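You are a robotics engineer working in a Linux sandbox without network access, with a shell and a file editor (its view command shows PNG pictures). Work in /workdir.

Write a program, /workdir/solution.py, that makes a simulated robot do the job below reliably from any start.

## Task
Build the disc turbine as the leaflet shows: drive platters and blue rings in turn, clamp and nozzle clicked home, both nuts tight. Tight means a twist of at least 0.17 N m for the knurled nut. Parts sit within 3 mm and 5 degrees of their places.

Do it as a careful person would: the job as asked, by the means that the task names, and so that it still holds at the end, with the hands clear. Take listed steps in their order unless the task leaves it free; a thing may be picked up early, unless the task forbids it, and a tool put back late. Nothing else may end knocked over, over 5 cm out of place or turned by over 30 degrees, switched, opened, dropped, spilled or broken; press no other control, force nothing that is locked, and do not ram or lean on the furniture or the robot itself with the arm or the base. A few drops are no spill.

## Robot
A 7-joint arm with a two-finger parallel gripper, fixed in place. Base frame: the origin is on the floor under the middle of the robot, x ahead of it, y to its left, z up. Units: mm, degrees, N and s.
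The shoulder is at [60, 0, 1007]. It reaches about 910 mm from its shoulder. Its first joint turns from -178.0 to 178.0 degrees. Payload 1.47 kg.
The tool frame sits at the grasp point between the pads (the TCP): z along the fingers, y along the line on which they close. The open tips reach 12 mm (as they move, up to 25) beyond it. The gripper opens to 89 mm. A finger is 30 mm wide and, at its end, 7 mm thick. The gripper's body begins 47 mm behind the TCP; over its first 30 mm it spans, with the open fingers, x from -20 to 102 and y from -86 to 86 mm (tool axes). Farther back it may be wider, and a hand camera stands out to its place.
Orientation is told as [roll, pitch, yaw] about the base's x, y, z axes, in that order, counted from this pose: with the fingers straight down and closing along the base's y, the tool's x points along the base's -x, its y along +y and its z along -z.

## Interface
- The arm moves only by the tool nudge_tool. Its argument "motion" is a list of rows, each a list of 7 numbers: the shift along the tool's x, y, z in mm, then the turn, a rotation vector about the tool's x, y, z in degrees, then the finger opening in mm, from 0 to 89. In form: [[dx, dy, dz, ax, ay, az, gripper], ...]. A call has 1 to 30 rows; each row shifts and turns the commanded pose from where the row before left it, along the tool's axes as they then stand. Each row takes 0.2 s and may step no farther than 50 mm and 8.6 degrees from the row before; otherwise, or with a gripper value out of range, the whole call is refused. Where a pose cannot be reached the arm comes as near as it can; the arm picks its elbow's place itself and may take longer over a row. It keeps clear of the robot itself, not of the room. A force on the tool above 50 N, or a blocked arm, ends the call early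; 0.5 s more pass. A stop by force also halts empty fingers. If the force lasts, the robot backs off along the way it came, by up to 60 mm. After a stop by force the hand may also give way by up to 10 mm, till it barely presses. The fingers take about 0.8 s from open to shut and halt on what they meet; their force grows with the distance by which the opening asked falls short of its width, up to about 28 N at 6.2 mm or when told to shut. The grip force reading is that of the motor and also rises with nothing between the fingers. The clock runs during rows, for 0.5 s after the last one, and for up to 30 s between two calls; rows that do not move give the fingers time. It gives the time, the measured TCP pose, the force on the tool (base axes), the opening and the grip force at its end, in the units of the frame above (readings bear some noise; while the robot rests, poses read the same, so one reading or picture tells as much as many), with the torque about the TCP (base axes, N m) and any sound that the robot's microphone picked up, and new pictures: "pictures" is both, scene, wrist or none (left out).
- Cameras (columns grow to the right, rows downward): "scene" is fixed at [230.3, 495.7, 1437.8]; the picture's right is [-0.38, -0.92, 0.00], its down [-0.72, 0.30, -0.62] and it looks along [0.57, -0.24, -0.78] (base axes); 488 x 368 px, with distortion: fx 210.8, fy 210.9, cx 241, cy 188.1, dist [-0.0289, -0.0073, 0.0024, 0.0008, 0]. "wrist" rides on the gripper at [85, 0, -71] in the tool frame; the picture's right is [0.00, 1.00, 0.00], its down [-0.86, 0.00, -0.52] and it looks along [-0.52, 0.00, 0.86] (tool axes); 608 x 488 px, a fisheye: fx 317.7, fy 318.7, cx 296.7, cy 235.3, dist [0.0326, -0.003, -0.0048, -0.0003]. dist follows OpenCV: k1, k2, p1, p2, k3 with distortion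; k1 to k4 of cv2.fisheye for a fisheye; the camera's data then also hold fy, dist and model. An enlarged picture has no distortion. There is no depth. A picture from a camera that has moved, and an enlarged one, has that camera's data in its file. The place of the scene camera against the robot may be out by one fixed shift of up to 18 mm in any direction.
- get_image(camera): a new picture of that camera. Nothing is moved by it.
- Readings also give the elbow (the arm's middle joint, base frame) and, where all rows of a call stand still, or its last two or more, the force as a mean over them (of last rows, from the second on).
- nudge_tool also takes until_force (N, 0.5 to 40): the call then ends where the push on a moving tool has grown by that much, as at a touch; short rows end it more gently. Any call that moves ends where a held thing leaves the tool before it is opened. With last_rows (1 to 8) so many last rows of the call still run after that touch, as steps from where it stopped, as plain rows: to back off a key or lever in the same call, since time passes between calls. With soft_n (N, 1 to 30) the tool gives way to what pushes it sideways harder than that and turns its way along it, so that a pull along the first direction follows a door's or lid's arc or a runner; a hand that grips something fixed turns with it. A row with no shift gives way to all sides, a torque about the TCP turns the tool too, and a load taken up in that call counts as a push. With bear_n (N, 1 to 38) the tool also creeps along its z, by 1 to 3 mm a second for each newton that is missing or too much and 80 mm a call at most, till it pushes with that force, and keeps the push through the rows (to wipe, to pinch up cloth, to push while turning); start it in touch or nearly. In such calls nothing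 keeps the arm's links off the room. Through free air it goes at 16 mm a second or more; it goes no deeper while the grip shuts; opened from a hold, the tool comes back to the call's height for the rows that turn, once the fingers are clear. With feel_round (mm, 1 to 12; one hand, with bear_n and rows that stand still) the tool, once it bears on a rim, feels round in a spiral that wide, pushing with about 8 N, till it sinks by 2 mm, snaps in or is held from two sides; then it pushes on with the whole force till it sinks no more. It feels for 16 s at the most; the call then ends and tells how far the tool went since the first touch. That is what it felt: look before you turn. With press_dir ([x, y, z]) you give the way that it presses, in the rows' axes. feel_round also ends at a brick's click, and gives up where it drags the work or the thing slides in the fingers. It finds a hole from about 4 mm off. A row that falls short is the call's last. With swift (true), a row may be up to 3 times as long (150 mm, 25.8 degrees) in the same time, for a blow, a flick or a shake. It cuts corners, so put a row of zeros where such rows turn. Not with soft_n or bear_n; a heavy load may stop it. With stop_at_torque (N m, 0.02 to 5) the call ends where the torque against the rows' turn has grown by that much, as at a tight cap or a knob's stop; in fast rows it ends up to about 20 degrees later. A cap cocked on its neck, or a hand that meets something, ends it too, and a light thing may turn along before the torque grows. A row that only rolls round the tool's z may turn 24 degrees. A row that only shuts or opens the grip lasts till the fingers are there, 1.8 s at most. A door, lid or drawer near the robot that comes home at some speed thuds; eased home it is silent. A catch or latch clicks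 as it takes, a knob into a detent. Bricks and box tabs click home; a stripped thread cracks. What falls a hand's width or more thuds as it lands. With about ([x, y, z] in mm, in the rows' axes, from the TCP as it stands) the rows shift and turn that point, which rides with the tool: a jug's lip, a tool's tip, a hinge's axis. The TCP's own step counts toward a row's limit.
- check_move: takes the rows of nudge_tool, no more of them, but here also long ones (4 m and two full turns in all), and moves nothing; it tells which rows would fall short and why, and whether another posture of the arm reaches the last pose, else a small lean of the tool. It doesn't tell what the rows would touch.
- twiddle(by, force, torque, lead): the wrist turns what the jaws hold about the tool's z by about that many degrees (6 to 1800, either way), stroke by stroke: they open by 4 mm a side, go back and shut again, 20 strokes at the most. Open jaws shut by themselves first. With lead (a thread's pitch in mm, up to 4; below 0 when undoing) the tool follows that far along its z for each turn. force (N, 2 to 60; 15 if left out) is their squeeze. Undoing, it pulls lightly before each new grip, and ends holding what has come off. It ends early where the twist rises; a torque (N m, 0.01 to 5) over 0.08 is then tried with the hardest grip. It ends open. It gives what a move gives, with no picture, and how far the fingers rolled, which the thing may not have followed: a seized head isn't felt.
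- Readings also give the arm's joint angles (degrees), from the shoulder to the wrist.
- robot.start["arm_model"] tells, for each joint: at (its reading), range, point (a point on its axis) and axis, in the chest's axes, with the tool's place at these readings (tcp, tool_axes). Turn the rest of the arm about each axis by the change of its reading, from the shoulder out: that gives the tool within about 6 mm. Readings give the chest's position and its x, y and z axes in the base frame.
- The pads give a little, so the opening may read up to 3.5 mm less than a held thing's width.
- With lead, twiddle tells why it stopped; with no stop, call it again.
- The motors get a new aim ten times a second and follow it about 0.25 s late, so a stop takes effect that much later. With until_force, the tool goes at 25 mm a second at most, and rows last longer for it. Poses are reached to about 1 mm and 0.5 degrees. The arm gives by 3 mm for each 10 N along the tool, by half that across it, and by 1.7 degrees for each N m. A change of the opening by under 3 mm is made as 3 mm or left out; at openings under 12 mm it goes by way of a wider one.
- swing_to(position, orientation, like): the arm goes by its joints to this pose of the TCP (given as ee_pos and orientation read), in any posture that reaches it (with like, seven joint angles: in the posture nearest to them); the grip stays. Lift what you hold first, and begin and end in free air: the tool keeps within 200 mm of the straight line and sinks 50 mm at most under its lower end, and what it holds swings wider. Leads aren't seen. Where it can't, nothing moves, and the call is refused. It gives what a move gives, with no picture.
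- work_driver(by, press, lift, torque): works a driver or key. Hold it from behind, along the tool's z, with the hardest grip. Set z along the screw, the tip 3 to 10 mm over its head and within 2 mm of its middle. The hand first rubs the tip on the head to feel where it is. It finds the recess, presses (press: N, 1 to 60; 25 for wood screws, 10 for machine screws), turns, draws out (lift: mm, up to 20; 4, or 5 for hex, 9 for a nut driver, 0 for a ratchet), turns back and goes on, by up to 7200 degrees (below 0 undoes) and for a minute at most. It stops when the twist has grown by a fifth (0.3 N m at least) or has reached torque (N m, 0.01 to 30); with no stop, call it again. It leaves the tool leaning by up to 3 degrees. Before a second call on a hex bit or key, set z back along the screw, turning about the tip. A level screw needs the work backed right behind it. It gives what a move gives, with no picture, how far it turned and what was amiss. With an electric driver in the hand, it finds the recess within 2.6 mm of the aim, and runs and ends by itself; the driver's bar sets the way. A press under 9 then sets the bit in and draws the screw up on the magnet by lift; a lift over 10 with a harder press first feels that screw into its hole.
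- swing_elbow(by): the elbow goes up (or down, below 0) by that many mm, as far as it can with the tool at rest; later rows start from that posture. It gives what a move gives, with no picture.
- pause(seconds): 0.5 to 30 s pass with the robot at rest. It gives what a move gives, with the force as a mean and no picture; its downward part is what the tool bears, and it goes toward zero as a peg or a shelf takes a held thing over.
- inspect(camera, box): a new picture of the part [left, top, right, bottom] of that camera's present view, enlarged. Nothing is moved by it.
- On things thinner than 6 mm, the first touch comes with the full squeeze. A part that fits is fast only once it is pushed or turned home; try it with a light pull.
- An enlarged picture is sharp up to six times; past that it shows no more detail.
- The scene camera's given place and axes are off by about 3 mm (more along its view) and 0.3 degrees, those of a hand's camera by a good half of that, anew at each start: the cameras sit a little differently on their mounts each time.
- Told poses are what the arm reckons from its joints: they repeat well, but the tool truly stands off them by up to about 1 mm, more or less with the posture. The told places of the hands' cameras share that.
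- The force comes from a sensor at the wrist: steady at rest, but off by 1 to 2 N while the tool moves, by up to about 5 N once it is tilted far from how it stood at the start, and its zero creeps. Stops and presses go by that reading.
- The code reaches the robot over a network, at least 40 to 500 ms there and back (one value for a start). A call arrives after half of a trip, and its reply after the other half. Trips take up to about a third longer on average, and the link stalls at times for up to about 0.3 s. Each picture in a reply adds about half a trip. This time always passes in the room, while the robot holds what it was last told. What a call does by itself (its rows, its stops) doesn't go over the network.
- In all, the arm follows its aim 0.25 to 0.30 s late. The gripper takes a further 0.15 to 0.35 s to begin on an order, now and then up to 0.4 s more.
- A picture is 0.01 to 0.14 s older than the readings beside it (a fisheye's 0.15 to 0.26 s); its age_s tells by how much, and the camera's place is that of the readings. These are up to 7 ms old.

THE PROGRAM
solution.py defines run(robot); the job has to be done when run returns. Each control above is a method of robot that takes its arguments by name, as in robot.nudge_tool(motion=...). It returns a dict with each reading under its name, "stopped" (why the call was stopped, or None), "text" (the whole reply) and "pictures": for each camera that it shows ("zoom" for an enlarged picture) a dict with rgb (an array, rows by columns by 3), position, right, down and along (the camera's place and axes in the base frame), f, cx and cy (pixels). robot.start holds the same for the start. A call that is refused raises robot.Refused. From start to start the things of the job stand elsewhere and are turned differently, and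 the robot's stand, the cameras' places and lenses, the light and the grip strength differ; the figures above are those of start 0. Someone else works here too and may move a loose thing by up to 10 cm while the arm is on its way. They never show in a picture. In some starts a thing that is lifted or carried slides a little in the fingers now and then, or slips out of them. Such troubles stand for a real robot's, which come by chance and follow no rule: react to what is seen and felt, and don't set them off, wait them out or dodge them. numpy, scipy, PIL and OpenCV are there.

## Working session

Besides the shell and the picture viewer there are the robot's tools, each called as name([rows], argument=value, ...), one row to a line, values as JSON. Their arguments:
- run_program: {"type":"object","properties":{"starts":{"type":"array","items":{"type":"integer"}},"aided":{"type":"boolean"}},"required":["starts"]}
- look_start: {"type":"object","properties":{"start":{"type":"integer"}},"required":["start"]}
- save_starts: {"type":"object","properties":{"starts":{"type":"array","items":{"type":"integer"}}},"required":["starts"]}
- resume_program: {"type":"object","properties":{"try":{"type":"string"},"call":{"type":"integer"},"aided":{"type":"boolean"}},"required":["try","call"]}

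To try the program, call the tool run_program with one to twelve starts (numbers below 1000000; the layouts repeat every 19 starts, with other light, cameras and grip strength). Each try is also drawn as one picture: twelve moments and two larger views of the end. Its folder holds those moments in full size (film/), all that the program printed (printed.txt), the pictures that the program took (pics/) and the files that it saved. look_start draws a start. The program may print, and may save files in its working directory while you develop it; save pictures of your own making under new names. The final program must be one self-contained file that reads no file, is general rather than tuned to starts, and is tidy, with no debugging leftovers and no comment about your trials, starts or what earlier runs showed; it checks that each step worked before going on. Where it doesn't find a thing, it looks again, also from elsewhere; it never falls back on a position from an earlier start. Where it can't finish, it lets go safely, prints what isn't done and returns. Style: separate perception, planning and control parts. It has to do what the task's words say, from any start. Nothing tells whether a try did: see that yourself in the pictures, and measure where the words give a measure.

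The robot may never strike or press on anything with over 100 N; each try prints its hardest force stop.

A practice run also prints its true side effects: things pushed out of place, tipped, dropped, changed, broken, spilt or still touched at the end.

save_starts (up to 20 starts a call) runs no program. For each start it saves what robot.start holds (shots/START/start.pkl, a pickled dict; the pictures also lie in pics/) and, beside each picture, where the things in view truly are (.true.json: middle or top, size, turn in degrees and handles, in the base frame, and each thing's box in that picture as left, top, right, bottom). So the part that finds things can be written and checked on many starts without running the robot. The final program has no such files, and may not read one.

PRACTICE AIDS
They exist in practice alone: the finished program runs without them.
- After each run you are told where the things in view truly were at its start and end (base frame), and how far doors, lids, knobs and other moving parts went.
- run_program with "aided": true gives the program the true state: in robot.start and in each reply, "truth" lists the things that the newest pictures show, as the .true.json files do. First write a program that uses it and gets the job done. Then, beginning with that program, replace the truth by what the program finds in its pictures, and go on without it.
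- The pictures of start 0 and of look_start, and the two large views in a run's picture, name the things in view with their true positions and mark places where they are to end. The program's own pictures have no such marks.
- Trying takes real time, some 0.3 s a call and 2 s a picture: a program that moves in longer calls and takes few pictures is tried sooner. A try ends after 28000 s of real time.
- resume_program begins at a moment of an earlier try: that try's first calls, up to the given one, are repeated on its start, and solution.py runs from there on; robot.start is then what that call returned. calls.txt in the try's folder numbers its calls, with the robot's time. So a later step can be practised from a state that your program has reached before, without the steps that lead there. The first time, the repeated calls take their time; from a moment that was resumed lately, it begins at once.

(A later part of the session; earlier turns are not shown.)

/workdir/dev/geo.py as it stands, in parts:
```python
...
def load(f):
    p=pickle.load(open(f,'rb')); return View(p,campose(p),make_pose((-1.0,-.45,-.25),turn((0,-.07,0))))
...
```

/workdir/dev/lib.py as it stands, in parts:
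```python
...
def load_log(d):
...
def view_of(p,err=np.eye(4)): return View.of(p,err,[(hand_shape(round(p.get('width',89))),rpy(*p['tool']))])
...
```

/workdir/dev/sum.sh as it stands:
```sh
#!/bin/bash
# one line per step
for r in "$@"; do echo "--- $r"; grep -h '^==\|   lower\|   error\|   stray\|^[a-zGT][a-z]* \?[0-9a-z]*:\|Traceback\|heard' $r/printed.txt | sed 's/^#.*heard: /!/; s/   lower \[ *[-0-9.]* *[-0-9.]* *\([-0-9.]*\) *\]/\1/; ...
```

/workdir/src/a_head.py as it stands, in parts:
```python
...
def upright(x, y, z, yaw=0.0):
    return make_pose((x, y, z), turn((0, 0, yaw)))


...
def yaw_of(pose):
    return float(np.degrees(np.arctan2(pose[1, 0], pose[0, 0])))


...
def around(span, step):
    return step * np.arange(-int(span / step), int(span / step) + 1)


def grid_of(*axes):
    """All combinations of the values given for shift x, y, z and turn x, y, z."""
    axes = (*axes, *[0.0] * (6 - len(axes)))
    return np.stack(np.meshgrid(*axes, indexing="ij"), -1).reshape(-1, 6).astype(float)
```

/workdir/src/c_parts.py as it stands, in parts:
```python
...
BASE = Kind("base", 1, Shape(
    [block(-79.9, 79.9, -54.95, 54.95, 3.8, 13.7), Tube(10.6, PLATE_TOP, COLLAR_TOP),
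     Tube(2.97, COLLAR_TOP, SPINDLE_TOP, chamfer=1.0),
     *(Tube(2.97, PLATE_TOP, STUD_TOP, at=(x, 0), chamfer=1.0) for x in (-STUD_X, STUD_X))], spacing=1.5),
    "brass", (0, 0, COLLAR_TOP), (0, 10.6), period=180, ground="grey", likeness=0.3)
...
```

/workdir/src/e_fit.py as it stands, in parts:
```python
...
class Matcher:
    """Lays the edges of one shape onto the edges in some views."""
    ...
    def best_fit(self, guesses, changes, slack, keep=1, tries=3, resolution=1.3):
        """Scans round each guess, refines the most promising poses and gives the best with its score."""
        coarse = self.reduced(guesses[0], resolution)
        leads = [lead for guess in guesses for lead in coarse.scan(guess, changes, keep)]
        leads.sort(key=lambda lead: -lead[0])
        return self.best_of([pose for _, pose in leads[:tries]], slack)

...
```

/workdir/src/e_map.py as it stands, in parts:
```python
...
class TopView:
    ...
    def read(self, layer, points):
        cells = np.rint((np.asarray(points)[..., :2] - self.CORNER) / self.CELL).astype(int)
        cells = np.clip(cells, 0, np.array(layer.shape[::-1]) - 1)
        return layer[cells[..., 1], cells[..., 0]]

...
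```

```bash
cd /workdir; cut -c1-260 runs/015_start47/printed.txt | head -80; ls runs/015_start47 runs/015_start47/pics | head -60
```

```text
#1 r2 swing_to {'position': [-25.29, 482.36, 980.0], 'orientation': [0.0, 10.0, 10.0], 'like': [100.0, 0.0, 0.0, 110.0, 0.0, 70.0, -90.0]} t=2.8 p=[-23.6, 482.7, 981.2] o=[0.1, 10.0, 10.0] F=[-0.1, 0.2, 0.1] T=[-0.03, -0.02, 0.0] w=88.9 g=0.0 J=[100, 4, -4, 11
#2 r2 nudge_tool {'motion': 5} t=5.2 p=[-27.1, 481.9, 949.0] o=[0.1, 10.0, 10.0] F=[-0.1, 0.1, 0.2] T=[0.0, -0.02, 0.0] w=88.9 g=0.1 J=[99, 5, -3, 114, 12, 62, -100] mean force: [0.01, 0.01, 0.22]
#3 r3 get_image
#4 r2 nudge_tool {'motion': 8} t=7.9 p=[143.8, 481.9, 948.9] o=[0.0, 10.1, -10.0] F=[-0.1, -0.2, 0.0] T=[0.02, -0.01, -0.01] w=88.9 g=0.0 J=[86, 5, -11, 114, 12, 62, -100] mean force: [0.03, -0.12, 0.07]
#5 r2 get_image
#6 r2 nudge_tool {'motion': 8} t=10.3 p=[303.4, 424.6, 949.3] o=[-0.3, 9.9, -29.9] F=[-0.3, -0.4, -0.1] T=[0.06, -0.05, -0.02] w=88.9 g=0.0 J=[73, 6, -18, 114, 13, 63, -101] mean force: [0.02, -0.56, -0.02]
#7 r3 get_image
#8 r2 nudge_tool {'motion': 8} t=12.8 p=[434.7, 314.7, 949.9] o=[-0.2, 9.8, -50.0] F=[-0.3, -0.3, -0.1] T=[0.05, -0.04, -0.02] w=88.9 g=0.1 J=[61, 6, -26, 114, 14, 63, -101] mean force: [-0.12, -0.6, -0.16]
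#9 r2 get_image
#10 r2 nudge_tool {'motion': 8} t=15.2 p=[520.0, 167.5, 950.5] o=[-0.2, 9.8, -69.9] F=[-0.1, -0.3, -0.2] T=[0.05, -0.01, -0.01] w=88.9 g=0.0 J=[48, 6, -34, 114, 15, 63, -102] mean force: [-0.11, -0.59, -0.13]
#11 r2 get_image
#12 r2 nudge_tool {'motion': 8} t=17.6 p=[549.3, -0.1, 950.1] o=[0.0, 10.1, -89.8] F=[-0.2, -0.4, -0.1] T=[0.07, -0.03, -0.02] w=88.9 g=0.1 J=[42, 8, -48, 114, 18, 64, -104] mean force: [-0.1, -0.61, -0.2]
#13 r3 get_image
#14 r2 nudge_tool {'motion': 8} t=20.1 p=[519.5, -167.9, 949.6] o=[-0.1, 10.2, -109.9] F=[-0.2, -0.3, -0.1] T=[0.06, -0.02, -0.01] w=88.9 g=0.1 J=[28, 9, -55, 114, 20, 64, -106] mean force: [-0.19, -0.45, -0.34]
#15 r2 get_image
#16 r2 nudge_tool {'motion': 8} t=22.5 p=[434.7, -314.9, 949.7] o=[0.0, 10.3, -129.8] F=[-0.3, -0.5, -0.3] T=[0.08, -0.04, 0.0] w=88.9 g=0.1 J=[17, 12, -65, 113, 23, 65, -109] mean force: [-0.4, -0.52, -0.35]
#17 r3 get_image
#18 r2 nudge_tool {'motion': 8} t=24.9 p=[304.5, -423.9, 950.6] o=[0.1, 10.2, -149.9] F=[-0.1, -0.2, -0.4] T=[0.04, -0.02, -0.01] w=88.9 g=0.1 J=[2, 15, -72, 113, 26, 66, -111] mean force: [-0.44, -0.34, -0.4]
#19 r2 get_image
#20 r6 nudge_tool {'motion': 26} t=34.3 p=[378.5, 373.9, 979.0] o=[-0.1, 0.1, -40.4] F=[-0.2, 0.1, 0.2] T=[0.0, -0.03, -0.01] w=88.9 g=0.1 J=[66, 4, -17, 110, 1, 66, -91] 
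#21 r2 swing_to {'position': [376.66, 373.56, 980.0], 'orientation': [0.0, 0.0, -40.29], 'like': [49.71, 0.0, 0.0, 110.0, 0.0, 70.0, -90.0]} t=35.5 p=[376.5, 373.8, 979.8] o=[-0.1, 0.1, -40.5] F=[-0.2, 0.1, 0.1] T=[0.0, -0.02, -0.01] w=88.9 g=0.0 J=[51, 3, -1,
#22 r2 nudge_tool {'motion': 10} t=38.1 p=[334.5, 322.7, 880.6] o=[-0.2, 0.0, 4.6] F=[-0.2, 0.0, -0.1] T=[0.01, -0.03, 0.0] w=88.9 g=0.1 J=[50, -2, 0, 134, 0, 48, -135] mean force: [-0.18, -0.09, 0.05]
#23 r2 inspect
     fit base score 0.22 at [345.5  337.85 738.89] yaw 149.2 tilt 0.0 change [-1.44 -0.66 -1.11 -0.    0.    1.35]
#24 r1 nudge_tool {'motion': 3} t=39.7 p=[334.5, 322.8, 880.6] o=[-0.2, 0.0, 4.6] F=[-0.1, 0.0, 0.0] T=[0.02, -0.02, 0.0] w=88.9 g=0.1 J=[50, -2, 0, 134, 0, 48, -135] 
#25 r2 nudge_tool {'motion': 9} t=42.1 p=[429.2, 322.2, 979.9] o=[0.2, -0.1, -48.6] F=[-0.3, 0.0, 0.1] T=[0.0, -0.04, -0.01] w=88.9 g=0.1 J=[44, 3, -3, 111, 0, 66, -90] 
#26 r1 swing_to {'position': [428.84, 322.15, 980.0], 'orientation': [0.0, 0.0, -48.86], 'like': [41.14, 0.0, 0.0, 110.0, 0.0, 70.0, -90.0]} t=43.0 p=[429.4, 322.6, 980.3] o=[-0.1, 0.1, -49.1] F=[-0.4, 0.0, 0.0] T=[0.01, -0.06, -0.01] w=88.9 g=0.1 J=[44, 4, -3
#27 r2 nudge_tool {'motion': 10} t=45.7 p=[530.2, 410.3, 880.1] o=[-0.2, 0.0, -3.8] F=[-0.1, -0.1, 0.3] T=[0.02, -0.01, 0.0] w=88.9 g=0.0 J=[36, 35, 7, 83, -4, 62, -132] mean force: [0.04, -0.05, 0.14]
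#28 r2 inspect
     fit base score 0.34 at [648.43 518.   739.48] yaw 139.7 tilt 0.0 change [ 4.47  7.94 -0.52  0.    0.    0.01]
#29 r3 nudge_tool {'motion': 13} t=49.2 p=[529.9, 410.4, 880.2] o=[0.0, -0.2, -73.6] F=[-0.3, 0.2, 0.4] T=[-0.02, -0.03, 0.0] w=88.9 g=0.1 J=[46, 35, -6, 83, 4, 62, -67] mean force: [-0.26, 0.18, 0.31]
#30 r2 inspect
     fit base score 0.24 at [648.73 513.29 738.75] yaw 139.7 tilt 0.0 change [ 4.77  3.23 -1.25 -0.   -0.   -0.03]
#31 r1 nudge_tool {'motion': 3} t=50.8 p=[529.9, 410.4, 880.2] o=[0.0, -0.2, -73.6] F=[-0.3, 0.3, 0.4] T=[-0.04, -0.04, 0.0] w=88.9 g=0.1 J=[46, 35, -6, 83, 4, 62, -67] mean force: [-0.31, 0.21, 0.38]
#32 r3 nudge_tool {'motion': 19} t=55.2 p=[-32.8, 520.7, 948.6] o=[0.1, 10.2, -169.6] F=[0.0, 0.1, -0.1] T=[0.0, -0.01, -0.01] w=88.9 g=0.0 J=[105, 13, -1, 104, -11, 64, 99] mean force: [-0.17, 0.04, -0.09]
#33 r2 get_image
#34 r2 nudge_tool {'motion': 9} t=57.9 p=[151.0, 520.9, 949.4] o=[0.0, 10.1, 170.1] F=[-0.2, 0.5, -0.1] T=[-0.07, -0.02, -0.02] w=88.9 g=0.1 J=[96, 13, -13, 105, -8, 64, 97] mean force: [-0.12, 0.4, 0.0]
#35 r2 get_image
#36 r2 nudge_tool {'motion': 9} t=60.5 p=[324.5, 458.2, 949.8] o=[-0.1, 10.0, 149.9] F=[-0.3, 0.4, -0.2] T=[-0.07, -0.04, -0.02] w=88.9 g=0.0 J=[82, 13, -20, 105, -6, 63, 96] mean force: [-0.36, 0.33, -0.18]
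#37 r2 get_image
#38 r2 nudge_tool {'motion': 9} t=63.1 p=[465.3, 340.3, 949.9] o=[0.1, 9.9, 130.0] F=[-0.1, 0.4, 0.1] T=[-0.05, -0.01, -0.01] w=88.9 g=0.1 J=[73, 14, -32, 105, -3, 63, 93] mean force: [-0.12, 0.37, 0.1]
#39 r2 get_image
#40 r2 nudge_tool {'motion': 9} t=65.8 p=[557.5, 180.9, 949.6] o=[0.1, 9.9, 110.1] F=[-0.1, 0.5, 0.2] T=[-0.06, -0.01, -0.01] w=88.9 g=0.1 J=[59, 16, -39, 104, 0, 63, 91] mean force: [-0.05, 0.43, 0.15]
#41 r2 get_image
#42 r2 nudge_tool {'motion': 9} t=68.5 p=[589.1, -0.0, 949.8] o=[0.1, 9.8, 90.2] F=[-0.3, 0.3, 0.2] T=[-0.04, -0.04, 0.01] w=88.9 g=0.0 J=[47, 18, -48, 105, 4, 63, 88] mean force: [-0.28, 0.25, 0.21]
#43 r2 get_image
#44 r2 nudge_tool {'motion': 9} t=71.1 p=[557.2, -181.2, 949.4] o=[0.1, 9.9, 70.1] F=[-0.2, 0.3, 0.3] T=[-0.04, -0.03, -0.01] w=88.9 g=0.1 J=[33, 21, -56, 104, 8, 64, 85] mean force: [-0.28, 0.17, 0.32]
#45 r2 get_image
#46 r2 nudge_tool {'motion': 9} t=73.7 p=[465.6, -340.5, 949.7] o=[0.0, 9.7, 50.0] F=[-0.4, 0.0, 0.0] T=[0.01, -0.05, 0.0] w=88.9 g=0.1 J=[17, 23, -61, 104, 12, 64, 83] mean force: [-0.27, -0.15, 0.28]
#47 r2 get_image
#48 r2 nudge_tool {'motion': 9} t=76.4 p=[324.6, -458.9, 949.0] o=[-0.3, 9.8, 30.1] F=[-0.4, -0.3, 0.3] T=[0.06, -0.06, 0.0] w=88.9 g=0.1 J=[1, 26, -67, 105, 16, 64, 80] mean force: [-0.51, -0.23, 0.23]
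#49 r2 get_image
#50 r7 nudge_tool {'motion': 28} t=87.4 p=[378.5, 372.1, 978.9] o=[0.1, 0.3, 139.5] F=[-0.5, 0.0, -0.1] T=[0.02, -0.08, -0.01] w=88.9 g=0.0 J=[68, 4, -20, 111, 1, 66, 89] 
#51 r2 swing_to {'position': [378.4, 372.08, 980.0], 'orientation': [0.0, 0.0, 139.47], 'like': [49.44, 0.0, 0.0, 110.0, 0.0, 70.0, 89.97]} t=88.7 p=[378.4, 371.9, 979.9] o=[0.1, 0.2, 139.5] F=[-0.3, 0.2, 0.2] T=[-0.02, -0.03, -0.02] w=88.9 g=0.1 J=[53, 3, -4,
#52 r5 nudge_tool {'motion': 30} t=95.3 p=[335.0, 321.6, 882.2] o=[0.0, 0.2, 1.8] F=[-0.3, -0.1, 0.3] T=[0.03, -0.04, 0.0] w=88.9 g=0.1 J=[49, -2, 0, 134, 0, 48, -132] 
#53 r2 nudge_tool {'motion': 3} t=96.5 p=[334.1, 321.3, 881.5] o=[0.0, 0.2, 4.2] F=[-0.3, -0.1, 0.0] T=[0.03, -0.03, 0.0] w=88.9 g=0.0 J=[49, -2, 0, 134, 0, 48, -135] mean force: [-0.38, -0.13, 0.06]
#54 r2 inspect
     fit base score 0.24 at [345.74 337.84 739.1 ] yaw 148.8 tilt 0.0 change [-1.44  2.25 -0.9  -0.   -0.    2.54]
#55 r1 nudge_tool {'motion': 3} t=98.2 p=[334.2, 321.3, 881.4] o=[0.0, 0.2, 4.2] F=[-0.3, -0.1, 0.2] T=[0.03, -0.04, -0.01] w=88.9 g=0.0 J=[49, -2, 0, 134, 0, 48, -135] 
#56 r2 nudge_tool {'motion': 9} t=100.7 p=[427.2, 324.6, 980.7] o=[0.2, 0.2, -48.4] F=[-0.6, -0.1, 0.1] T=[0.02, -0.08, -0.01] w=88.9 g=0.0 J=[44, 3, -3, 111, 0, 66, -90] 
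#57 r1 swing_to {'position': [427.12, 324.11, 980.0], 'orientation': [0.0, 0.0, -48.56], 'like': [41.44, 0.0, 0.0, 110.0, 0.0, 70.0, -90.0]} t=101.6 p=[427.4, 324.1, 979.7] o=[0.2, 0.2, -48.3] F=[-0.2, 0.1, 0.2] T=[-0.02, -0.02, 0.0] w=88.9 g=0.1 J=[44, 3, -3,
#58 r2 nudge_tool {'motion': 10} t=104.2 p=[528.6, 412.4, 879.9] o=[-0.3, 0.0, -3.8] F=[-0.3, 0.1, 0.4] T=[-0.01, -0.03, 0.0] w=88.9 g=0.0 J=[36, 35, 7, 83, -5, 62, -132] mean force: [-0.21, 0.08, 0.41]
#59 r2 inspect
     fit base score 0.35 at [648.39 517.51 739.91] yaw 139.7 tilt 0.0 change [ 9.06  6.06 -0.09  0.   -0.    0.02]
#60 r3 nudge_tool {'motion': 13} t=107.8 p=[528.1, 412.4, 879.6] o=[-0.2, -0.1, -73.5] F=[-0.2, 0.0, 0.1] T=[0.01, -0.03, -0.01] w=88.9 g=0.1 J=[46, 35, -6, 83, 4, 62, -67] mean force: [-0.23, 0.14, 0.1]
#61 r2 inspect
     fit base score 0.28 at [650.05 516.23 736.99] yaw 139.6 tilt 0.0 change [10.73  4.78 -3.01  0.    0.   -0.05]
#62 r1 nudge_tool {'motion': 3} t=109.4 p=[528.1, 412.4, 879.6] o=[-0.2, -0.1, -73.5] F=[-0.3, 0.2, 0.0] T=[-0.03, -0.03, 0.0] w=88.9 g=0.0 J=[46, 35, -6, 83, 4, 62, -67] mean force: [-0.21, 0.1, 0.07]
Traceback (most recent call last):
  File "solution.py", line 1972, in run
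    try: _run(_Proxy(robot))
         ~~~~^^^^^^^^^^^^^^^
  File "solution.py", line 1870, in run
    b.scout.survey()
    ~~~~~~~~~~~~~~^^
  File "solution.py", line 1478, in survey
    raise Defeat("the turbine's base was not found")
<run_path>.Defeat: the turbine's base was not found

                                                                                                                                                                                                                                                                    
runs/015_start47:
calls.txt
film
film.png
fits0.jpg
log.pkl
pics
printed.txt
solution.py
strays.pkl

runs/015_start47/pics:
000_scene.json
000_scene.png
000_wrist.json
000_wrist.png
004_wrist.json
004_wrist.png
006_wrist.json
006_wrist.png
009_wrist.json
009_wrist.png
011_wrist.json
011_wrist.png
013_wrist.json
013_wrist.png
016_wrist.json
016_wrist.png
018_wrist.json
018_wrist.png
021_wrist.json
021_wrist.png
023_wrist.json
023_wrist.png
028_zoom.json
028_zoom.png
035_zoom.json
035_zoom.png
037_zoom.json
037_zoom.png
041_wrist.json
041_wrist.png
044_wrist.json
044_wrist.png
046_wrist.json
046_wrist.png
049_wrist.json
049_wrist.png
051_wrist.json
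051_wrist.png
054_wrist.json
054_wrist.png
056_wrist.json
056_wrist.png
059_wrist.json
059_wrist.png
061_wrist.json
061_wrist.png
068_zoom.json
068_zoom.png
```

```bash
cd /workdir; cat dev/lib.py dev/tsurvey.py dev/pics.py dev/draw.py dev/tstray.py; ls dev shots; nproc
```

```text
import sys,pickle,glob,time,os
for f in sorted(glob.glob('/workdir/src/[a-y]_*.py')): exec(compile(open(f).read(),f,'exec'))
from PIL import Image
def rpy(p,o): return make_pose(p,Rotation.from_euler('xyz',o,degrees=True).as_matrix()@FINGERS_DOWN)
exec(open('/workdir/dev/draw.py').read())
np.set_printoptions(precision=2, suppress=True, linewidth=200)
def load_log(d):
    L=pickle.load(open(f'/workdir/runs/{d}/log.pkl','rb')); out=[]; last=None
    for n,k,r in L:
        if 'ee_pos' in r: last=r
        for c,p in r.get('pictures',{}).items():
            if c!='scene':
                p['rgb']=cv2.imdecode(p['rgb'],1); p['tool']=(last['ee_pos'],last['orientation']); p['width']=last['width']; p['truth']=r.get('truth') or []
        out.append((n,k,r))
    return out
def view_of(p,err=np.eye(4)): return View.of(p,err,[(hand_shape(round(p.get('width',89))),rpy(*p['tool']))])
def surveys():
    for f in sorted(glob.glob('/workdir/runs/007*/survey.pkl')): yield f.split('/')[-2],pickle.load(open(f,'rb'))
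    for f in sorted(glob.glob('/workdir/runs/*/log.pkl')):
        d=f.split('/')[-2]; c=f'/workdir/runs/{d}/survey.pkl'
        if d<'009': continue
        if not os.path.exists(c):
            L=load_log(d); P=[r['pictures']['wrist'] for n,k,r in L[:21] if n=='get_image']
            pickle.dump(P if len(P)==9 and L[1][0]=='swing_to' else None,open(c,'wb'))
        P=pickle.load(open(c,'rb'))
        if P: yield d,P
exec(open('dev/lib.py').read())
for f,P in surveys():
    if len(sys.argv)>1 and not any(a in f for a in sys.argv[1:]): continue
    t0=time.time()
    V=[view_of(p) for p in P]
    T={(t['name'].split()[-1],*t['centre'][:2]):t for p in P for t in p['truth'] if 'centre' in t}
    if not T: continue
    top=TopView(V,white_of(V)); known=[]; out=[]
    for k in KINDS:
        c=find_things(top,k,740,known); known+=[t for t in c[:k.count] if t.score>.18]
        def err(t):
            p=carry(t.pose,(0,-9.5 if k is CASING else 0,0))
            return min([np.hypot(p[0]-x,p[1]-y) for n,x,y in T if n==k.name]+[999])
        good=[t.score for t in c if err(t)<9]; bad=[t.score for t in c if err(t)>=9]
        lo=min(good) if len(good)>=k.count else -1; hi=max(bad+[0])
        out.append(f'{k.name[:3]} {lo*100:.0f}/{hi*100:.0f}'+('!!' if lo<=hi else ''))
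    print(f,' '.join(out),f'{time.time()-t0:.0f}s',flush=True)
exec(open('/workdir/dev/lib.py').read())
ims=[]
for a in sys.argv[1:]:
    d,ns=a.split(':'); L=pickle.load(open(f'/workdir/runs/{d}/log.pkl','rb'))
    for n in ns.split(','):
        while not L[int(n)][2]['pictures']: n=str(int(n)+1)
        p=list(L[int(n)][2]['pictures'].values())[0]; im=cv2.imdecode(p['rgb'],1).copy(); cv2.putText(im,n,(4,24),0,.8,(255,0,255),2); ims.append(im)
sheet(ims,'/tmp/a.png',min(len(ims),int(os.environ.get('C',3))),int(os.environ.get('S',420)))
def overlay(v,items,scale=1,crop=False,blockers=(),text=''):
    im=cv2.resize(v.rgb,None,fx=scale,fy=scale,interpolation=cv2.INTER_CUBIC); al=[np.zeros((0,2))]
    for k,(sh,po) in enumerate(items):
        _,px,_=v.edges_of(sh,po,blockers); al.append(px)
        for u in px: cv2.circle(im,(int(((u[0]+.5)*scale-.5)*16),int(((u[1]+.5)*scale-.5)*16)),12,(0,255,0),-1,cv2.LINE_AA,4)
    al=np.vstack(al)
    if crop and len(al):
        c=(al.min(0)+al.max(0))/2*scale; h=int((al.max(0)-al.min(0)).max()*.62*scale)+10
        im=cv2.getRectSubPix(im,(2*h,2*h),tuple(map(float,c)))
    if text:
        im=cv2.resize(im,(640,640),interpolation=cv2.INTER_AREA); cv2.putText(im,text,(4,22),0,.7,(255,0,255),2)
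    return im
def sheet(ims,out,cols=4,size=490):
    from PIL import Image
    ims=[cv2.resize(i,(size,size),interpolation=cv2.INTER_AREA) for i in ims]
    while len(ims)%cols: ims.append(ims[0]*0)
    Image.fromarray(np.vstack([np.hstack(ims[i:i+cols]) for i in range(0,len(ims),cols)])).save(out)
exec(open('/workdir/dev/lib.py').read())
K={k.name:k for k in KINDS}; ims=[]
for a in sys.argv[1:]:
    d,_,ns=a.partition(':'); S=pickle.load(open(f'/workdir/runs/{d}/strays.pkl','rb'))
    for n in (map(int,ns.split(',')) if ns else range(len(S))):
        s=S[n]; t0=time.time(); k=K[s['kind']]
        V=[View(cv2.imdecode(rgb,1),f,c,None,cam,[(hand_shape(89),tool)]) for rgb,f,c,cam,tool in s['views']]
        known=[Thing(K[a],b,c) for a,b,c in s['known']]
        r=find_stray(V,k,s['point'],s['span'],s['heights'],known)
        tr={(*t['centre'],t.get('tilt')) for t in s['truth'] if t['name'].endswith(k.name) and np.hypot(*(np.array(t['centre'][:2])-s['point'][:2]))<s['span']*1.5 and not any(q.kind is k and np.linalg.norm(carry(q.pose,(0,0,k.shape.height/2))-t['centre'])<2.5 for q in known)}
        print(d,n,k.name,s['point'].round(),f'{r.score:.2f}',carry(r.pose,(0,0,k.shape.height/2)).round(1),round(tilt_of(r.pose)),'truth',tr,f'{time.time()-t0:.0f}s',flush=True)
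        ims+=[overlay(v,[(k.shape,r.pose)],2,bool(os.environ.get('CROP')),blockers_near(s['point'],known),f'{n} {k.name} {r.score:.2f}') for v in V]
sheet(ims,'/tmp/a.png',min(len(ims),int(os.environ.get('C',4))),int(os.environ.get('S',380)))
dev:
base.py
col.py
dims.py
draw.py
e1.py
e2.py
e3.py
e4.py
e5.py
e6.py
e7.py
e8.py
geo.py
lib.py
log.sh
mk.sh
mont.py
pics.py
res.py
sub.py
sum.sh
t2.py
t3.py
tcal.py
tleaf.py
tplan.py
tstray.py
tsurvey.py
wrap.py

shots:
0
1
10
11
12
13
14
15
16
17
18
2
3
4
5
6
7
8
9
2
```

View /workdir/runs/015_start47/fits0.jpg

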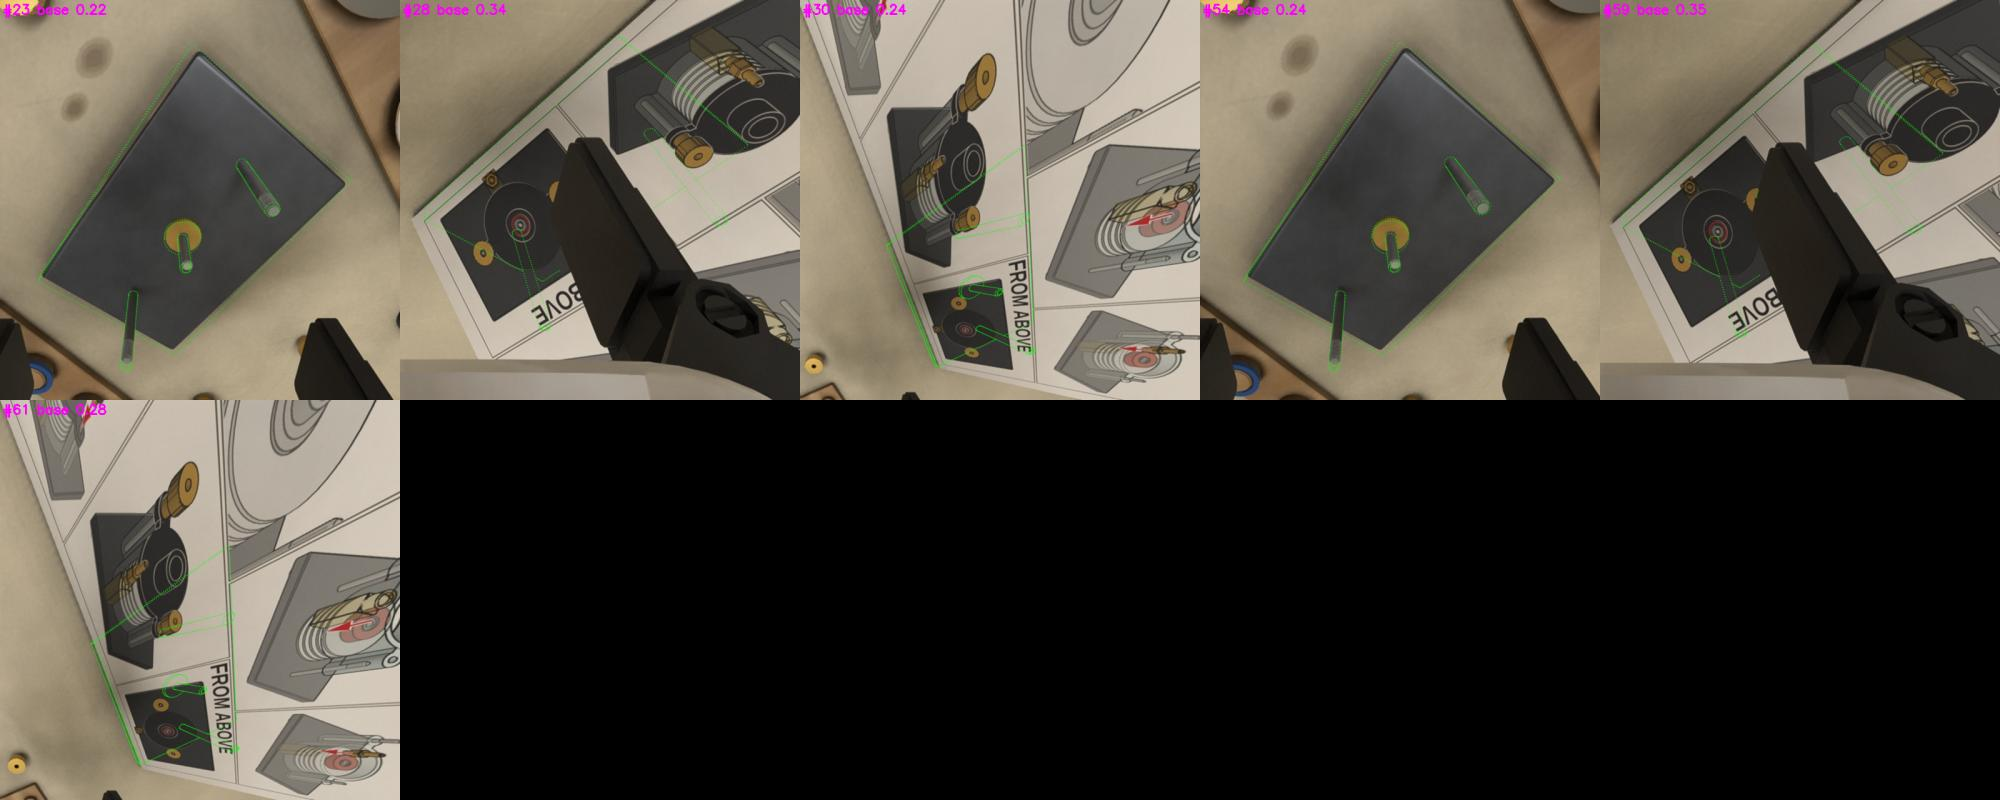

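View /workdir/runs/015_start47/pics/028_zoom.png

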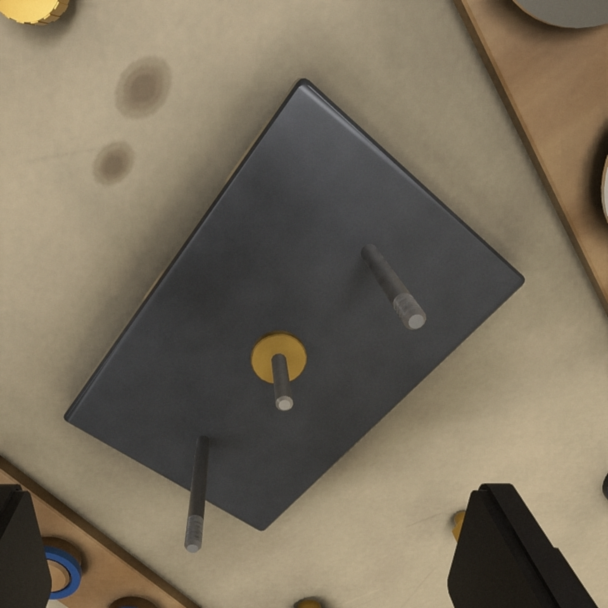

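```bash
cd /workdir; cat > /tmp/t.py <<'E'
exec(open('/workdir/dev/lib.py').read())
import json
for s in range(19):
    T={}
    for f in glob.glob(f'shots/{s}/pics/*.true.json'):
        j=json.load(open(f)); j=j if isinstance(j,list) else j.get('things',j)
        for t in j:
            T[t['name']]=t
    print(s,[(n.split()[-1][:4],t.get('size')) for n,t in T.items() if n.split()[-1] in('base','hub','casing','cover','clamp','nozzle')], [t['centre'][2] for n,t in T.items() if n.endswith('base')])
L=load_log('015_start47')
p=L[23][2]['pictures']['zoom']; v=view_of(p)
print([t for t in p['truth'] if t['name'].endswith('base')])
m=Matcher([v],BASE.shape)
for z in range(728,744,2):
    po,sc=m.best_fit([upright(345.5,337.8,z,y) for y in (147,148,149,150)],grid_of(around(6,1),around(6,1)),(5,5,5,.02,.02,10),keep=2)
    print(z,po[:3,3],yaw_of(po),sc)
E
python3 /tmp/t.py; grep -h mount runs/*/printed.txt | awk 'NR%2==0' | cut -c1-100
```

```text
0 [('base', [160.0, 110.0, 79.0]), ('hub', [34.0, 34.0, 38.0]), ('casi', [122.0, 99.0, 45.0]), ('cove', [124.0, 80.0, 22.0]), ('clam', [33.0, 33.0, 9.0]), ('nozz', [16.0, 14.0, 32.0])] [779.0]
1 [('base', [160.0, 110.0, 79.0]), ('hub', [34.0, 34.0, 38.0]), ('casi', [122.0, 99.0, 45.0]), ('cove', [124.0, 80.0, 22.0]), ('clam', [33.0, 33.0, 9.0]), ('nozz', [16.0, 14.0, 32.0])] [779.0]
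2 [('base', [160.0, 110.0, 79.0]), ('hub', [34.0, 34.0, 38.0]), ('casi', [122.0, 99.0, 45.0]), ('cove', [124.0, 80.0, 22.0]), ('clam', [33.0, 33.0, 9.0]), ('nozz', [16.0, 14.0, 32.0])] [779.0]
3 [('base', [160.0, 110.0, 79.0]), ('hub', [34.0, 34.0, 38.0]), ('casi', [122.0, 99.0, 45.0]), ('cove', [124.0, 80.0, 22.0]), ('clam', [33.0, 33.0, 9.0]), ('nozz', [16.0, 14.0, 32.0])] [779.0]
4 [('base', [160.0, 110.0, 79.0]), ('hub', [34.0, 34.0, 38.0]), ('casi', [122.0, 99.0, 45.0]), ('cove', [124.0, 80.0, 22.0]), ('clam', [33.0, 33.0, 9.0]), ('nozz', [16.0, 14.0, 32.0])] [779.0]
5 [('base', [160.0, 110.0, 79.0]), ('hub', [34.0, 34.0, 38.0]), ('casi', [122.0, 99.0, 45.0]), ('cove', [124.0, 80.0, 22.0]), ('clam', [33.0, 33.0, 9.0]), ('nozz', [16.0, 14.0, 32.0])] [779.0]
6 [('base', [160.0, 110.0, 79.0]), ('hub', [34.0, 34.0, 38.0]), ('casi', [122.0, 99.0, 45.0]), ('cove', [124.0, 80.0, 22.0]), ('clam', [33.0, 33.0, 9.0]), ('nozz', [16.0, 14.0, 32.0])] [779.0]
7 [('base', [160.0, 110.0, 79.0]), ('hub', [34.0, 34.0, 38.0]), ('casi', [122.0, 99.0, 45.0]), ('cove', [124.0, 80.0, 22.0]), ('clam', [33.0, 33.0, 9.0]), ('nozz', [16.0, 14.0, 32.0])] [779.0]
8 [('base', [160.0, 110.0, 79.0]), ('hub', [34.0, 34.0, 38.0]), ('casi', [122.0, 99.0, 45.0]), ('cove', [124.0, 80.0, 22.0]), ('clam', [33.0, 33.0, 9.0]), ('nozz', [16.0, 14.0, 32.0])] [779.0]
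9 [('base', [160.0, 110.0, 79.0]), ('hub', [34.0, 34.0, 38.0]), ('casi', [122.0, 99.0, 45.0]), ('cove', [124.0, 80.0, 22.0]), ('clam', [33.0, 33.0, 9.0]), ('nozz', [16.0, 14.0, 32.0])] [779.0]
10 [('base', [160.0, 110.0, 79.0]), ('hub', [34.0, 34.0, 38.0]), ('casi', [122.0, 99.0, 45.0]), ('cove', [124.0, 80.0, 22.0]), ('clam', [33.0, 33.0, 9.0])] [779.0]
11 [('base', [160.0, 110.0, 79.0]), ('hub', [34.0, 34.0, 38.0]), ('casi', [122.0, 99.0, 45.0]), ('cove', [124.0, 80.0, 22.0]), ('clam', [33.0, 33.0, 9.0]), ('nozz', [16.0, 14.0, 32.0])] [779.0]
12 [('base', [160.0, 110.0, 79.0]), ('hub', [34.0, 34.0, 38.0]), ('casi', [122.0, 99.0, 45.0]), ('cove', [124.0, 80.0, 22.0]), ('clam', [33.0, 33.0, 9.0]), ('nozz', [16.0, 14.0, 32.0])] [779.0]
13 [('base', [160.0, 110.0, 79.0]), ('hub', [34.0, 34.0, 38.0]), ('casi', [122.0, 99.0, 45.0]), ('cove', [124.0, 80.0, 22.0]), ('clam', [33.0, 33.0, 9.0]), ('nozz', [16.0, 14.0, 32.0])] [779.0]
14 [('base', [160.0, 110.0, 79.0]), ('hub', [34.0, 34.0, 38.0]), ('casi', [122.0, 99.0, 45.0]), ('cove', [124.0, 80.0, 22.0]), ('clam', [33.0, 33.0, 9.0]), ('nozz', [16.0, 14.0, 32.0])] [779.0]
15 [('base', [160.0, 110.0, 79.0]), ('hub', [34.0, 34.0, 38.0]), ('casi', [122.0, 99.0, 45.0]), ('cove', [124.0, 80.0, 22.0]), ('clam', [33.0, 33.0, 9.0]), ('nozz', [16.0, 14.0, 32.0])] [779.0]
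16 [('base', [160.0, 110.0, 79.0]), ('hub', [34.0, 34.0, 38.0]), ('casi', [122.0, 99.0, 45.0]), ('cove', [124.0, 80.0, 22.0]), ('clam', [33.0, 33.0, 9.0]), ('nozz', [16.0, 14.0, 32.0])] [779.0]
17 [('base', [160.0, 110.0, 79.0]), ('hub', [34.0, 34.0, 38.0]), ('casi', [122.0, 99.0, 45.0]), ('cove', [124.0, 80.0, 22.0]), ('clam', [33.0, 33.0, 9.0]), ('nozz', [16.0, 14.0, 32.0])] [779.0]
18 [('base', [160.0, 110.0, 79.0]), ('hub', [34.0, 34.0, 38.0]), ('casi', [122.0, 99.0, 45.0]), ('cove', [124.0, 80.0, 22.0]), ('clam', [33.0, 33.0, 9.0]), ('nozz', [16.0, 14.0, 32.0])] [779.0]
[{'name': 'turbine base', 'centre': [346.0, 337.0, 779.0], 'size': [160.0, 110.0, 79.0], 'yaw': 148.0, 'tilt': 0, 'foot_top_z': [740.0, 819.0]}]
728 [348.73 339.46 730.58] 147.72144935371645 0.5114317118830015
730 [348.54 339.25 731.02] 147.60034826749953 0.5653765951600588
732 [347.16 338.97 732.7 ] 147.65044121095085 0.6493864169790122
734 [347.16 338.97 732.7 ] 147.6492520257553 0.6496228421501317
736 [347.16 338.97 732.72] 147.653255754522 0.6501544453105029
738 [347.29 339.04 736.8 ] 147.30921423652802 0.33102376741887907
740 [345.75 338.02 739.34] 149.01499854407453 0.24063905097754268
742 [346.86 338.8  741.48] 148.02196739459717 0.2741354468775782
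     mount [-1.15 -0.27 -0.99] [-0.15 -0.04 -0.03] base [422.43 276.68 738.74] 137.46
     mount [-1.4  -2.32  0.84] [-0.12  0.07  0.05] base [585.54 366.84 739.74] 48.51
     mount [ 1.32 -1.09 -3.22] [0.01 0.1  0.06] base [408.56 394.97 739.74] 129.66
#336 r29 nudge_tool {'motion': 30, 'stop_at_torque': 0.24} t=641.0 p=[440.7, 355.3, 841.0] o=[-0.4, 
#384 r53 nudge_tool {'motion': 30, 'stop_at_torque': 0.24} t=770.7 p=[373.4, 435.0, 841.4] o=[-0.2, 
     mount [-0.9   0.08  0.91] [-0.   -0.06 -0.03] base [ 530.41 -139.2   739.14] 97.08
#363 r66 nudge_tool {'motion': 30, 'stop_at_torque': 0.24} t=707.4 p=[537.0, -190.2, 841.9] o=[-0.9,
#405 r69 nudge_tool {'motion': 30, 'stop_at_torque': 0.24} t=824.1 p=[524.3, -85.1, 841.8] o=[0.6, -
     mount [ 0.58 -1.74  0.3 ] [-0.12  0.06  0.03] base [528.45 260.68 739.34] 144.94
     mount [ 0.44 -0.09  1.18] [-0.17  0.13  0.08] base [465.06 346.54 739.94] 153.68
     mount [-0.84 -1.17  0.93] [-0.21 -0.09 -0.05] base [346.67 336.4  739.54] 147.47
     mount [ 0.13 -0.23  1.72] [-0.21 -0.04 -0.02] base [429.   244.61 739.24] 127.09
     mount [ 1.01 -0.37  0.04] [-0.13  0.01  0.  ] base [505.74 238.96 739.34] 130.02
     mount [ 0.71 -0.    1.72] [-0.07 -0.01 -0.01] base [465.16 284.19 739.44] 127.19
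#294 r37 nudge_tool {'motion': 30, 'stop_at_torque': 0.28} t=631.3 p=[496.7, 242.2, 840.9] o=[0.6, 0
#329 r53 nudge_tool {'motion': 30, 'stop_at_torque': 0.28} t=748.0 p=[432.3, 325.6, 840.2] o=[0.3, -
     mount [ 0.04 -0.07  1.59] [-0.18  0.13  0.08] base [499.92 367.63 739.34] 135.28
#300 r59 nudge_tool {'motion': 30, 'stop_at_torque': 0.28} t=674.1 p=[535.4, 332.1, 840.3] o=[0.0, 0
#332 r60 nudge_tool {'motion': 30, 'stop_at_torque': 0.28} t=786.2 p=[463.9, 403.0, 840.0] o=[0.1, -
     mount [-0.05  1.02 -0.73] [-0.15  0.06  0.03] base [523.86 336.26 739.54] 125.12
#297 r50 nudge_tool {'motion': 30, 'stop_at_torque': 0.28} t=766.4 p=[553.4, 294.0, 841.9] o=[0.0, 0
#370 r47 nudge_tool {'motion': 30, 'stop_at_torque': 0.28} t=1008.4 p=[494.3, 378.5, 840.7] o=[0.1, 
     mount [-0.7   0.26  1.5 ] [-0.01  0.07  0.05] base [529.12 259.66 739.24] 144.84
     mount [-0.79 -1.87 -0.67] [-0.1   0.06  0.05] base [466.68 249.84 739.64] 134.89
     mount [0.1  0.78 0.27] [-0.06  0.09  0.05] base [408.04 394.53 739.44] 129.86
     mount [ 0.76 -1.03 -3.16] [-0.23  0.16  0.1 ] base [464.44 347.57 740.24] 153.66
     mount [ 0.02 -0.47  0.13] [-0.11  0.06  0.04] base [ 530.78 -138.27  740.04] 96.78
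     mount [-0.25  0.9  -1.09] [-0.08 -0.02 -0.02] base [428.84 244.9  739.64] 127.4
```

```bash
cd /workdir; W=1500 dev/sum.sh runs/015_start4{3,5,6}
```

```text
--- runs/015_start43

 casing 42.3 0.2 drop: at [473. 244. 880.] casing: dropped for the test  stray casing near [473. 244. 875.] score 0.25 mid [488.87 210.17 813.43] tilt 46 12s  stray casing near [523. 254. 770.] score 0.19 mid [503.87 233.31 826.7 ] tilt 50 10s  stray casing near [ -68. -530. 745.] score 0.08 mid [ -69.84 -542.63 828.91] tilt 46 10s  stray casing near [ -42. -522. 762.] score 0.07 mid [ -48.08 -536.79 834.24] tilt 45 7s  stray casing near [ -8. -512. 785.] score 0.08 mid [ -20.6 -527.01 828.56] tilt 45 7s  stray casing near [ 50. -332. 745.] score 0.07 mid [ 66.26 -347.52 828.1 ] tilt 46 13s  stray casing near [546. 238. 745.] score 0.07 mid [527.18 231.04 807.12] tilt 44 8s  stray casing near [506. 270. 785.] score 0.09 mid [494.59 250.91 827.88] tilt 43 9s  stray casing near [ 290. -790. 762.] score 0.14 mid [ 280.87 -815.03 829.2 ] tilt 28 7s  stray casing near [ 296. -756. 785.] score 0.00 mid [ 296. -756. 807.19] tilt 0 9s  stray casing near [524. 254. 785.] score 0.15 mid [505.24 232.84 825.47] tilt 50 12s  stray casing near [204. 716. 785.] score 0.00 mid [204. 716. 807.19] tilt 0 12s  stray casing near [182. 740. 785.] score 0.00 mid [182. 740. 807.19] tilt 0 9s  stray casing near [ 910. -246. 785.] score 0.27 mid [ 892.58 -240.95 809.94] tilt 46 8s  stray casing near [ 942. -244. 762.] score 0.11 mid [ 956.63 -255.53 785.3 ] tilt 43 17s  stray casing near [ 652. -496. 745.] score 0.10 mid [ 671.07 -511.1 831.34] tilt 13 10s  stray casing near [ 920. -222. 762.] score 

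--- runs/015_start45

 casing 42.1 -0.8 drop: at [465. 349. 854.] casing: dropped for the test E [ 0.17 -0.07 -0.26] 0.1 
 nozzle 29.8 -0.7 !thud drop: at [461. 284. 879.] nozzle: dropped for the test  stray nozzle near [461. 284. 860.] score 0.18 mid [475.14 259.76 752.13] tilt 133 47s  stray nozzle near [798. 64. 757.] score 0.00 mid [797.6 64.29 772.99] tilt 0 29s  stray nozzle near [478. 260. 745.] score 0.44 mid [476.03 263.31 746.57] tilt 90 22s 23.4 15.1 nozzle: the fingers met something  stray nozzle near [476. 263. 747.] score 0.39 mid [475.84 263.31 747.01] tilt 90 41s 21.4 10.9 nozzle: the fingers met something  stray nozzle near [476. 264. 747.] score 0.45 mid [476.03 263.17 746.86] tilt 90 43s 20.3 10.5 nozzle: the fingers met something  stray nozzle near [476. 263. 747.] score 0.43 mid [475.93 263.16 747.04] tilt 90 49s 21.5 10.9 nozzle: the fingers met something  stray nozzle near [476. 263. 747.] score 0.46 mid [475.88 263.4 746.76] tilt 90 48s 23.4 15. nozzle: the fingers met something  stray nozzle near [476. 263. 747.] score 0.43 mid [475.93 263.19 747.07] tilt 90 55s 21.6 10.8 nozzle: the fingers met something defeat: the nozzle could not be fitted 
 cover 23. -0.5 drop: at [464. 348. 879.] cover: dropped for the test cover: it is not on its seat  stray cover near [464. 348. 800.] score 0.62 mid [471.46 342.43 821.92] tilt 12 9s 26. -0.7 -0.7 E [ 0.61 0.67 -0.52] 0.2 
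 nut 1 21. 0.4 drop: at [512. 324. 881.] nut 1: dropped for the test nut 1: it is not on its seat  stray nut near [511. 324. 806.] score 0.55 mid [488.77 323.1 817.46] tilt 90 19s 26.8 9.6 nut 1: the fingers met something  stray nut near [483. 324. 818.] score 0.57 mid [488.64 323.11 817.52] tilt 90 19s 28.3 14.8 nut 1: the fingers met something  stray nut near [483. 324. 818.] score 0.57 mid [488.74 323.49 817.61] tilt 90 18s 26.4 9.5 nut 1: the fingers met something  stray nut near [484. 324. 818.] score 0.57 mid [488.56 323.24 817.44] tilt 90 18s 27.9 14.5 nut 1: the fingers met something  stray nut near [483. 324. 818.] score 0.57 mid [488.49 323.33 817.44] tilt 90 21s 27. 9.5 nut 1: the fingers met something defeat: the nut 1 could not be fitted 
 nut 2 20.9 -0.9 drop: at [441. 365. 880.] nut 2: dropped for the test  stray nut near [441. 365. 859.] score 0.19 mid [410. 370.33 818.68] tilt 45 22s  stray nut near [ 778. -205. 758.] score 0.25 mid [ 783.29 -207.1 755.52] tilt 178 12s  stray nut near [544. 360. 762.] score 0.58 mid [544.18 358.67 766.59] tilt 90 13s 27.3 0.5 nut 2: stopped in row 9: the held thing left the tool  stray nut near [539. 360. 847.] score 0.58 mid [539.78 359.05 767.34] tilt 90 21s 28.4 -0. !thud | stopped in row 9: the held thing left the tool nut 2: stopped in row 9: the held thing left the tool  stray nut near [548. 248. 860.] score 0.45 mid [553.08 244.49 752.36] tilt 12 17s  stray nut near [ 779. -205. 758.] score 0.26 mid [ 783.58 -208.1 754.88] tilt 177 10s  stray nut near [542. 290. 745.] score 0.38 mid [540.55 290.18 750.25] tilt 179 12s  stray nut near [478. 262. 745.] score 0.34 mid [479.18 253.67 786.2 ] tilt 61 12s  stray nut near [492. 322. 785.] score 0.61 mid [487.84 323.15 817.72] tilt 90 13s 25.5 14.7 nut 2: the fingers met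 something  stray nut near [482. 324. 818.] score 0.57 mid [488.1 323.44 817.19] tilt 90 22s 26.9 9.6 nut 2: the fingers met something  stray nut near [483. 324. 818.] score 0.57 mid [488.08 323.24 817.12] tilt 90 21s 28.3 14.7 nut 2: the fingers met something  stray nut near [482. 324. 818.] score 0.56 mid [487.93 323.25 817.46] tilt 90 20s 27.6 14.8 nut 2: the fingers met something defeat: the nut 2 could not be fitted 

--- runs/015_start46

 hub 36.9 -0.7 drop: at [ 531. -138. 880.] hub: dropped for the test E [0.08 0.17 0.05] 0.1 
 platter 1 21.3 -0.2 drop: at [366. 111. 804.] platter 1: dropped for the test  stray platter near [366. 111. 789.] score 0.81 mid [365.54 110.7 762.01] tilt 0 4s 21.6 1. -0.5 E [ 0.75 0.57 -0.33] 0.1 
 ring 1 14.6 -0.4 !thud drop: at [ 493. -181. 880.] ring 1: dropped for the test  stray ring near [ 493. -182. 858.] score 0.18 mid [ 458.23 -203.17 760.22] tilt 79 8s  stray ring near [ 456. -216. 762.] score 0.80 mid [ 454.1 -214.4 742.23] tilt 0 7s 13.4 -0.7 -0.2 E [-0.33 -0.59 -0.11] 0.4 
 platter 2 21.1 0.1 drop: at [416. 22. 874.] platter 2: dropped for the test  stray platter near [416. 23. 859.] score 0.73 mid [446.42 -14.12 752.06] tilt 21 4s 30.6 0.6 platter 2: the fingers did not close on it  stray platter near [449. -15. 752.] score 0.69 mid [442.81 -14.76 751.63] tilt 20 5s 26.8 -0.5 platter 2: the fingers did not close on it  stray platter near [444. -15. 751.] score 0.73 mid [438.83 -14.74 748.06] tilt 13 6s 25.5 0.1 platter 2: the fingers did not close on it  stray platter near [442. -15. 748.] score 0.74 mid [441.67 -14.17 747.98] tilt 13 3s 25.4 0. platter 2: the fingers did not close on it  stray platter near [445. -15. 748.] score 0.72 mid [449.2 -14.66 747.83] tilt 13 7s 24.8 5.5 platter 2: the fingers met something  stray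 platter near [449. -15. 748.] score 0.69 mid [449.33 -14.85 747.67] tilt 13 5s 26. 0.6 platter 2: the fingers did not close on it defeat: the platter 2 could not be fitted 
 ring 2 15.7 -0.1 drop: at [ 418. -272. 880.] ring 2: dropped for the test  stray ring near [ 417. -272. 859.] score 0.70 mid [ 447.33 -290.84 751.13] tilt 0 11s 15.1 12.9 ring 2: the fingers met something  stray ring near [ 447. -291. 751.] score 0.75 mid [ 447.7 -290.8 751.13] tilt 0 12s 13.8 12.3 ring 2: the fingers met something  stray ring near [ 448. -291. 751.] score 0.73 mid [ 447.73 -290.99 750.4 ] tilt 0 13s 12.9 13.1 ring 2: the fingers met something  stray ring near [ 447. -291. 751.] score 0.76 mid [ 447.8 -290.85 750.74] tilt 0 11s 14.3 12.2 ring 2: the fingers met something  stray ring near [ 448. -291. 751.] score 0.68 mid [ 447.67 -290.98 751.11] tilt 0 9s 15.1 12.9 ring 2: the fingers met something  stray ring near [ 448. -291. 751.] score 0.75 mid [ 447.76 -290.88 751.04] tilt 0 10s 13.9 12.4 ring 2: the fingers met something defeat: the ring 2 could not be fitted 
 clamp 18. -0.5 drop: at [ 532. -138. 861.] clamp: dropped for the test E [-0.69 -0.37 1.84] 0.2 0.1 !snap E [-0.41 -0.57 0.67] 0.1 
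```

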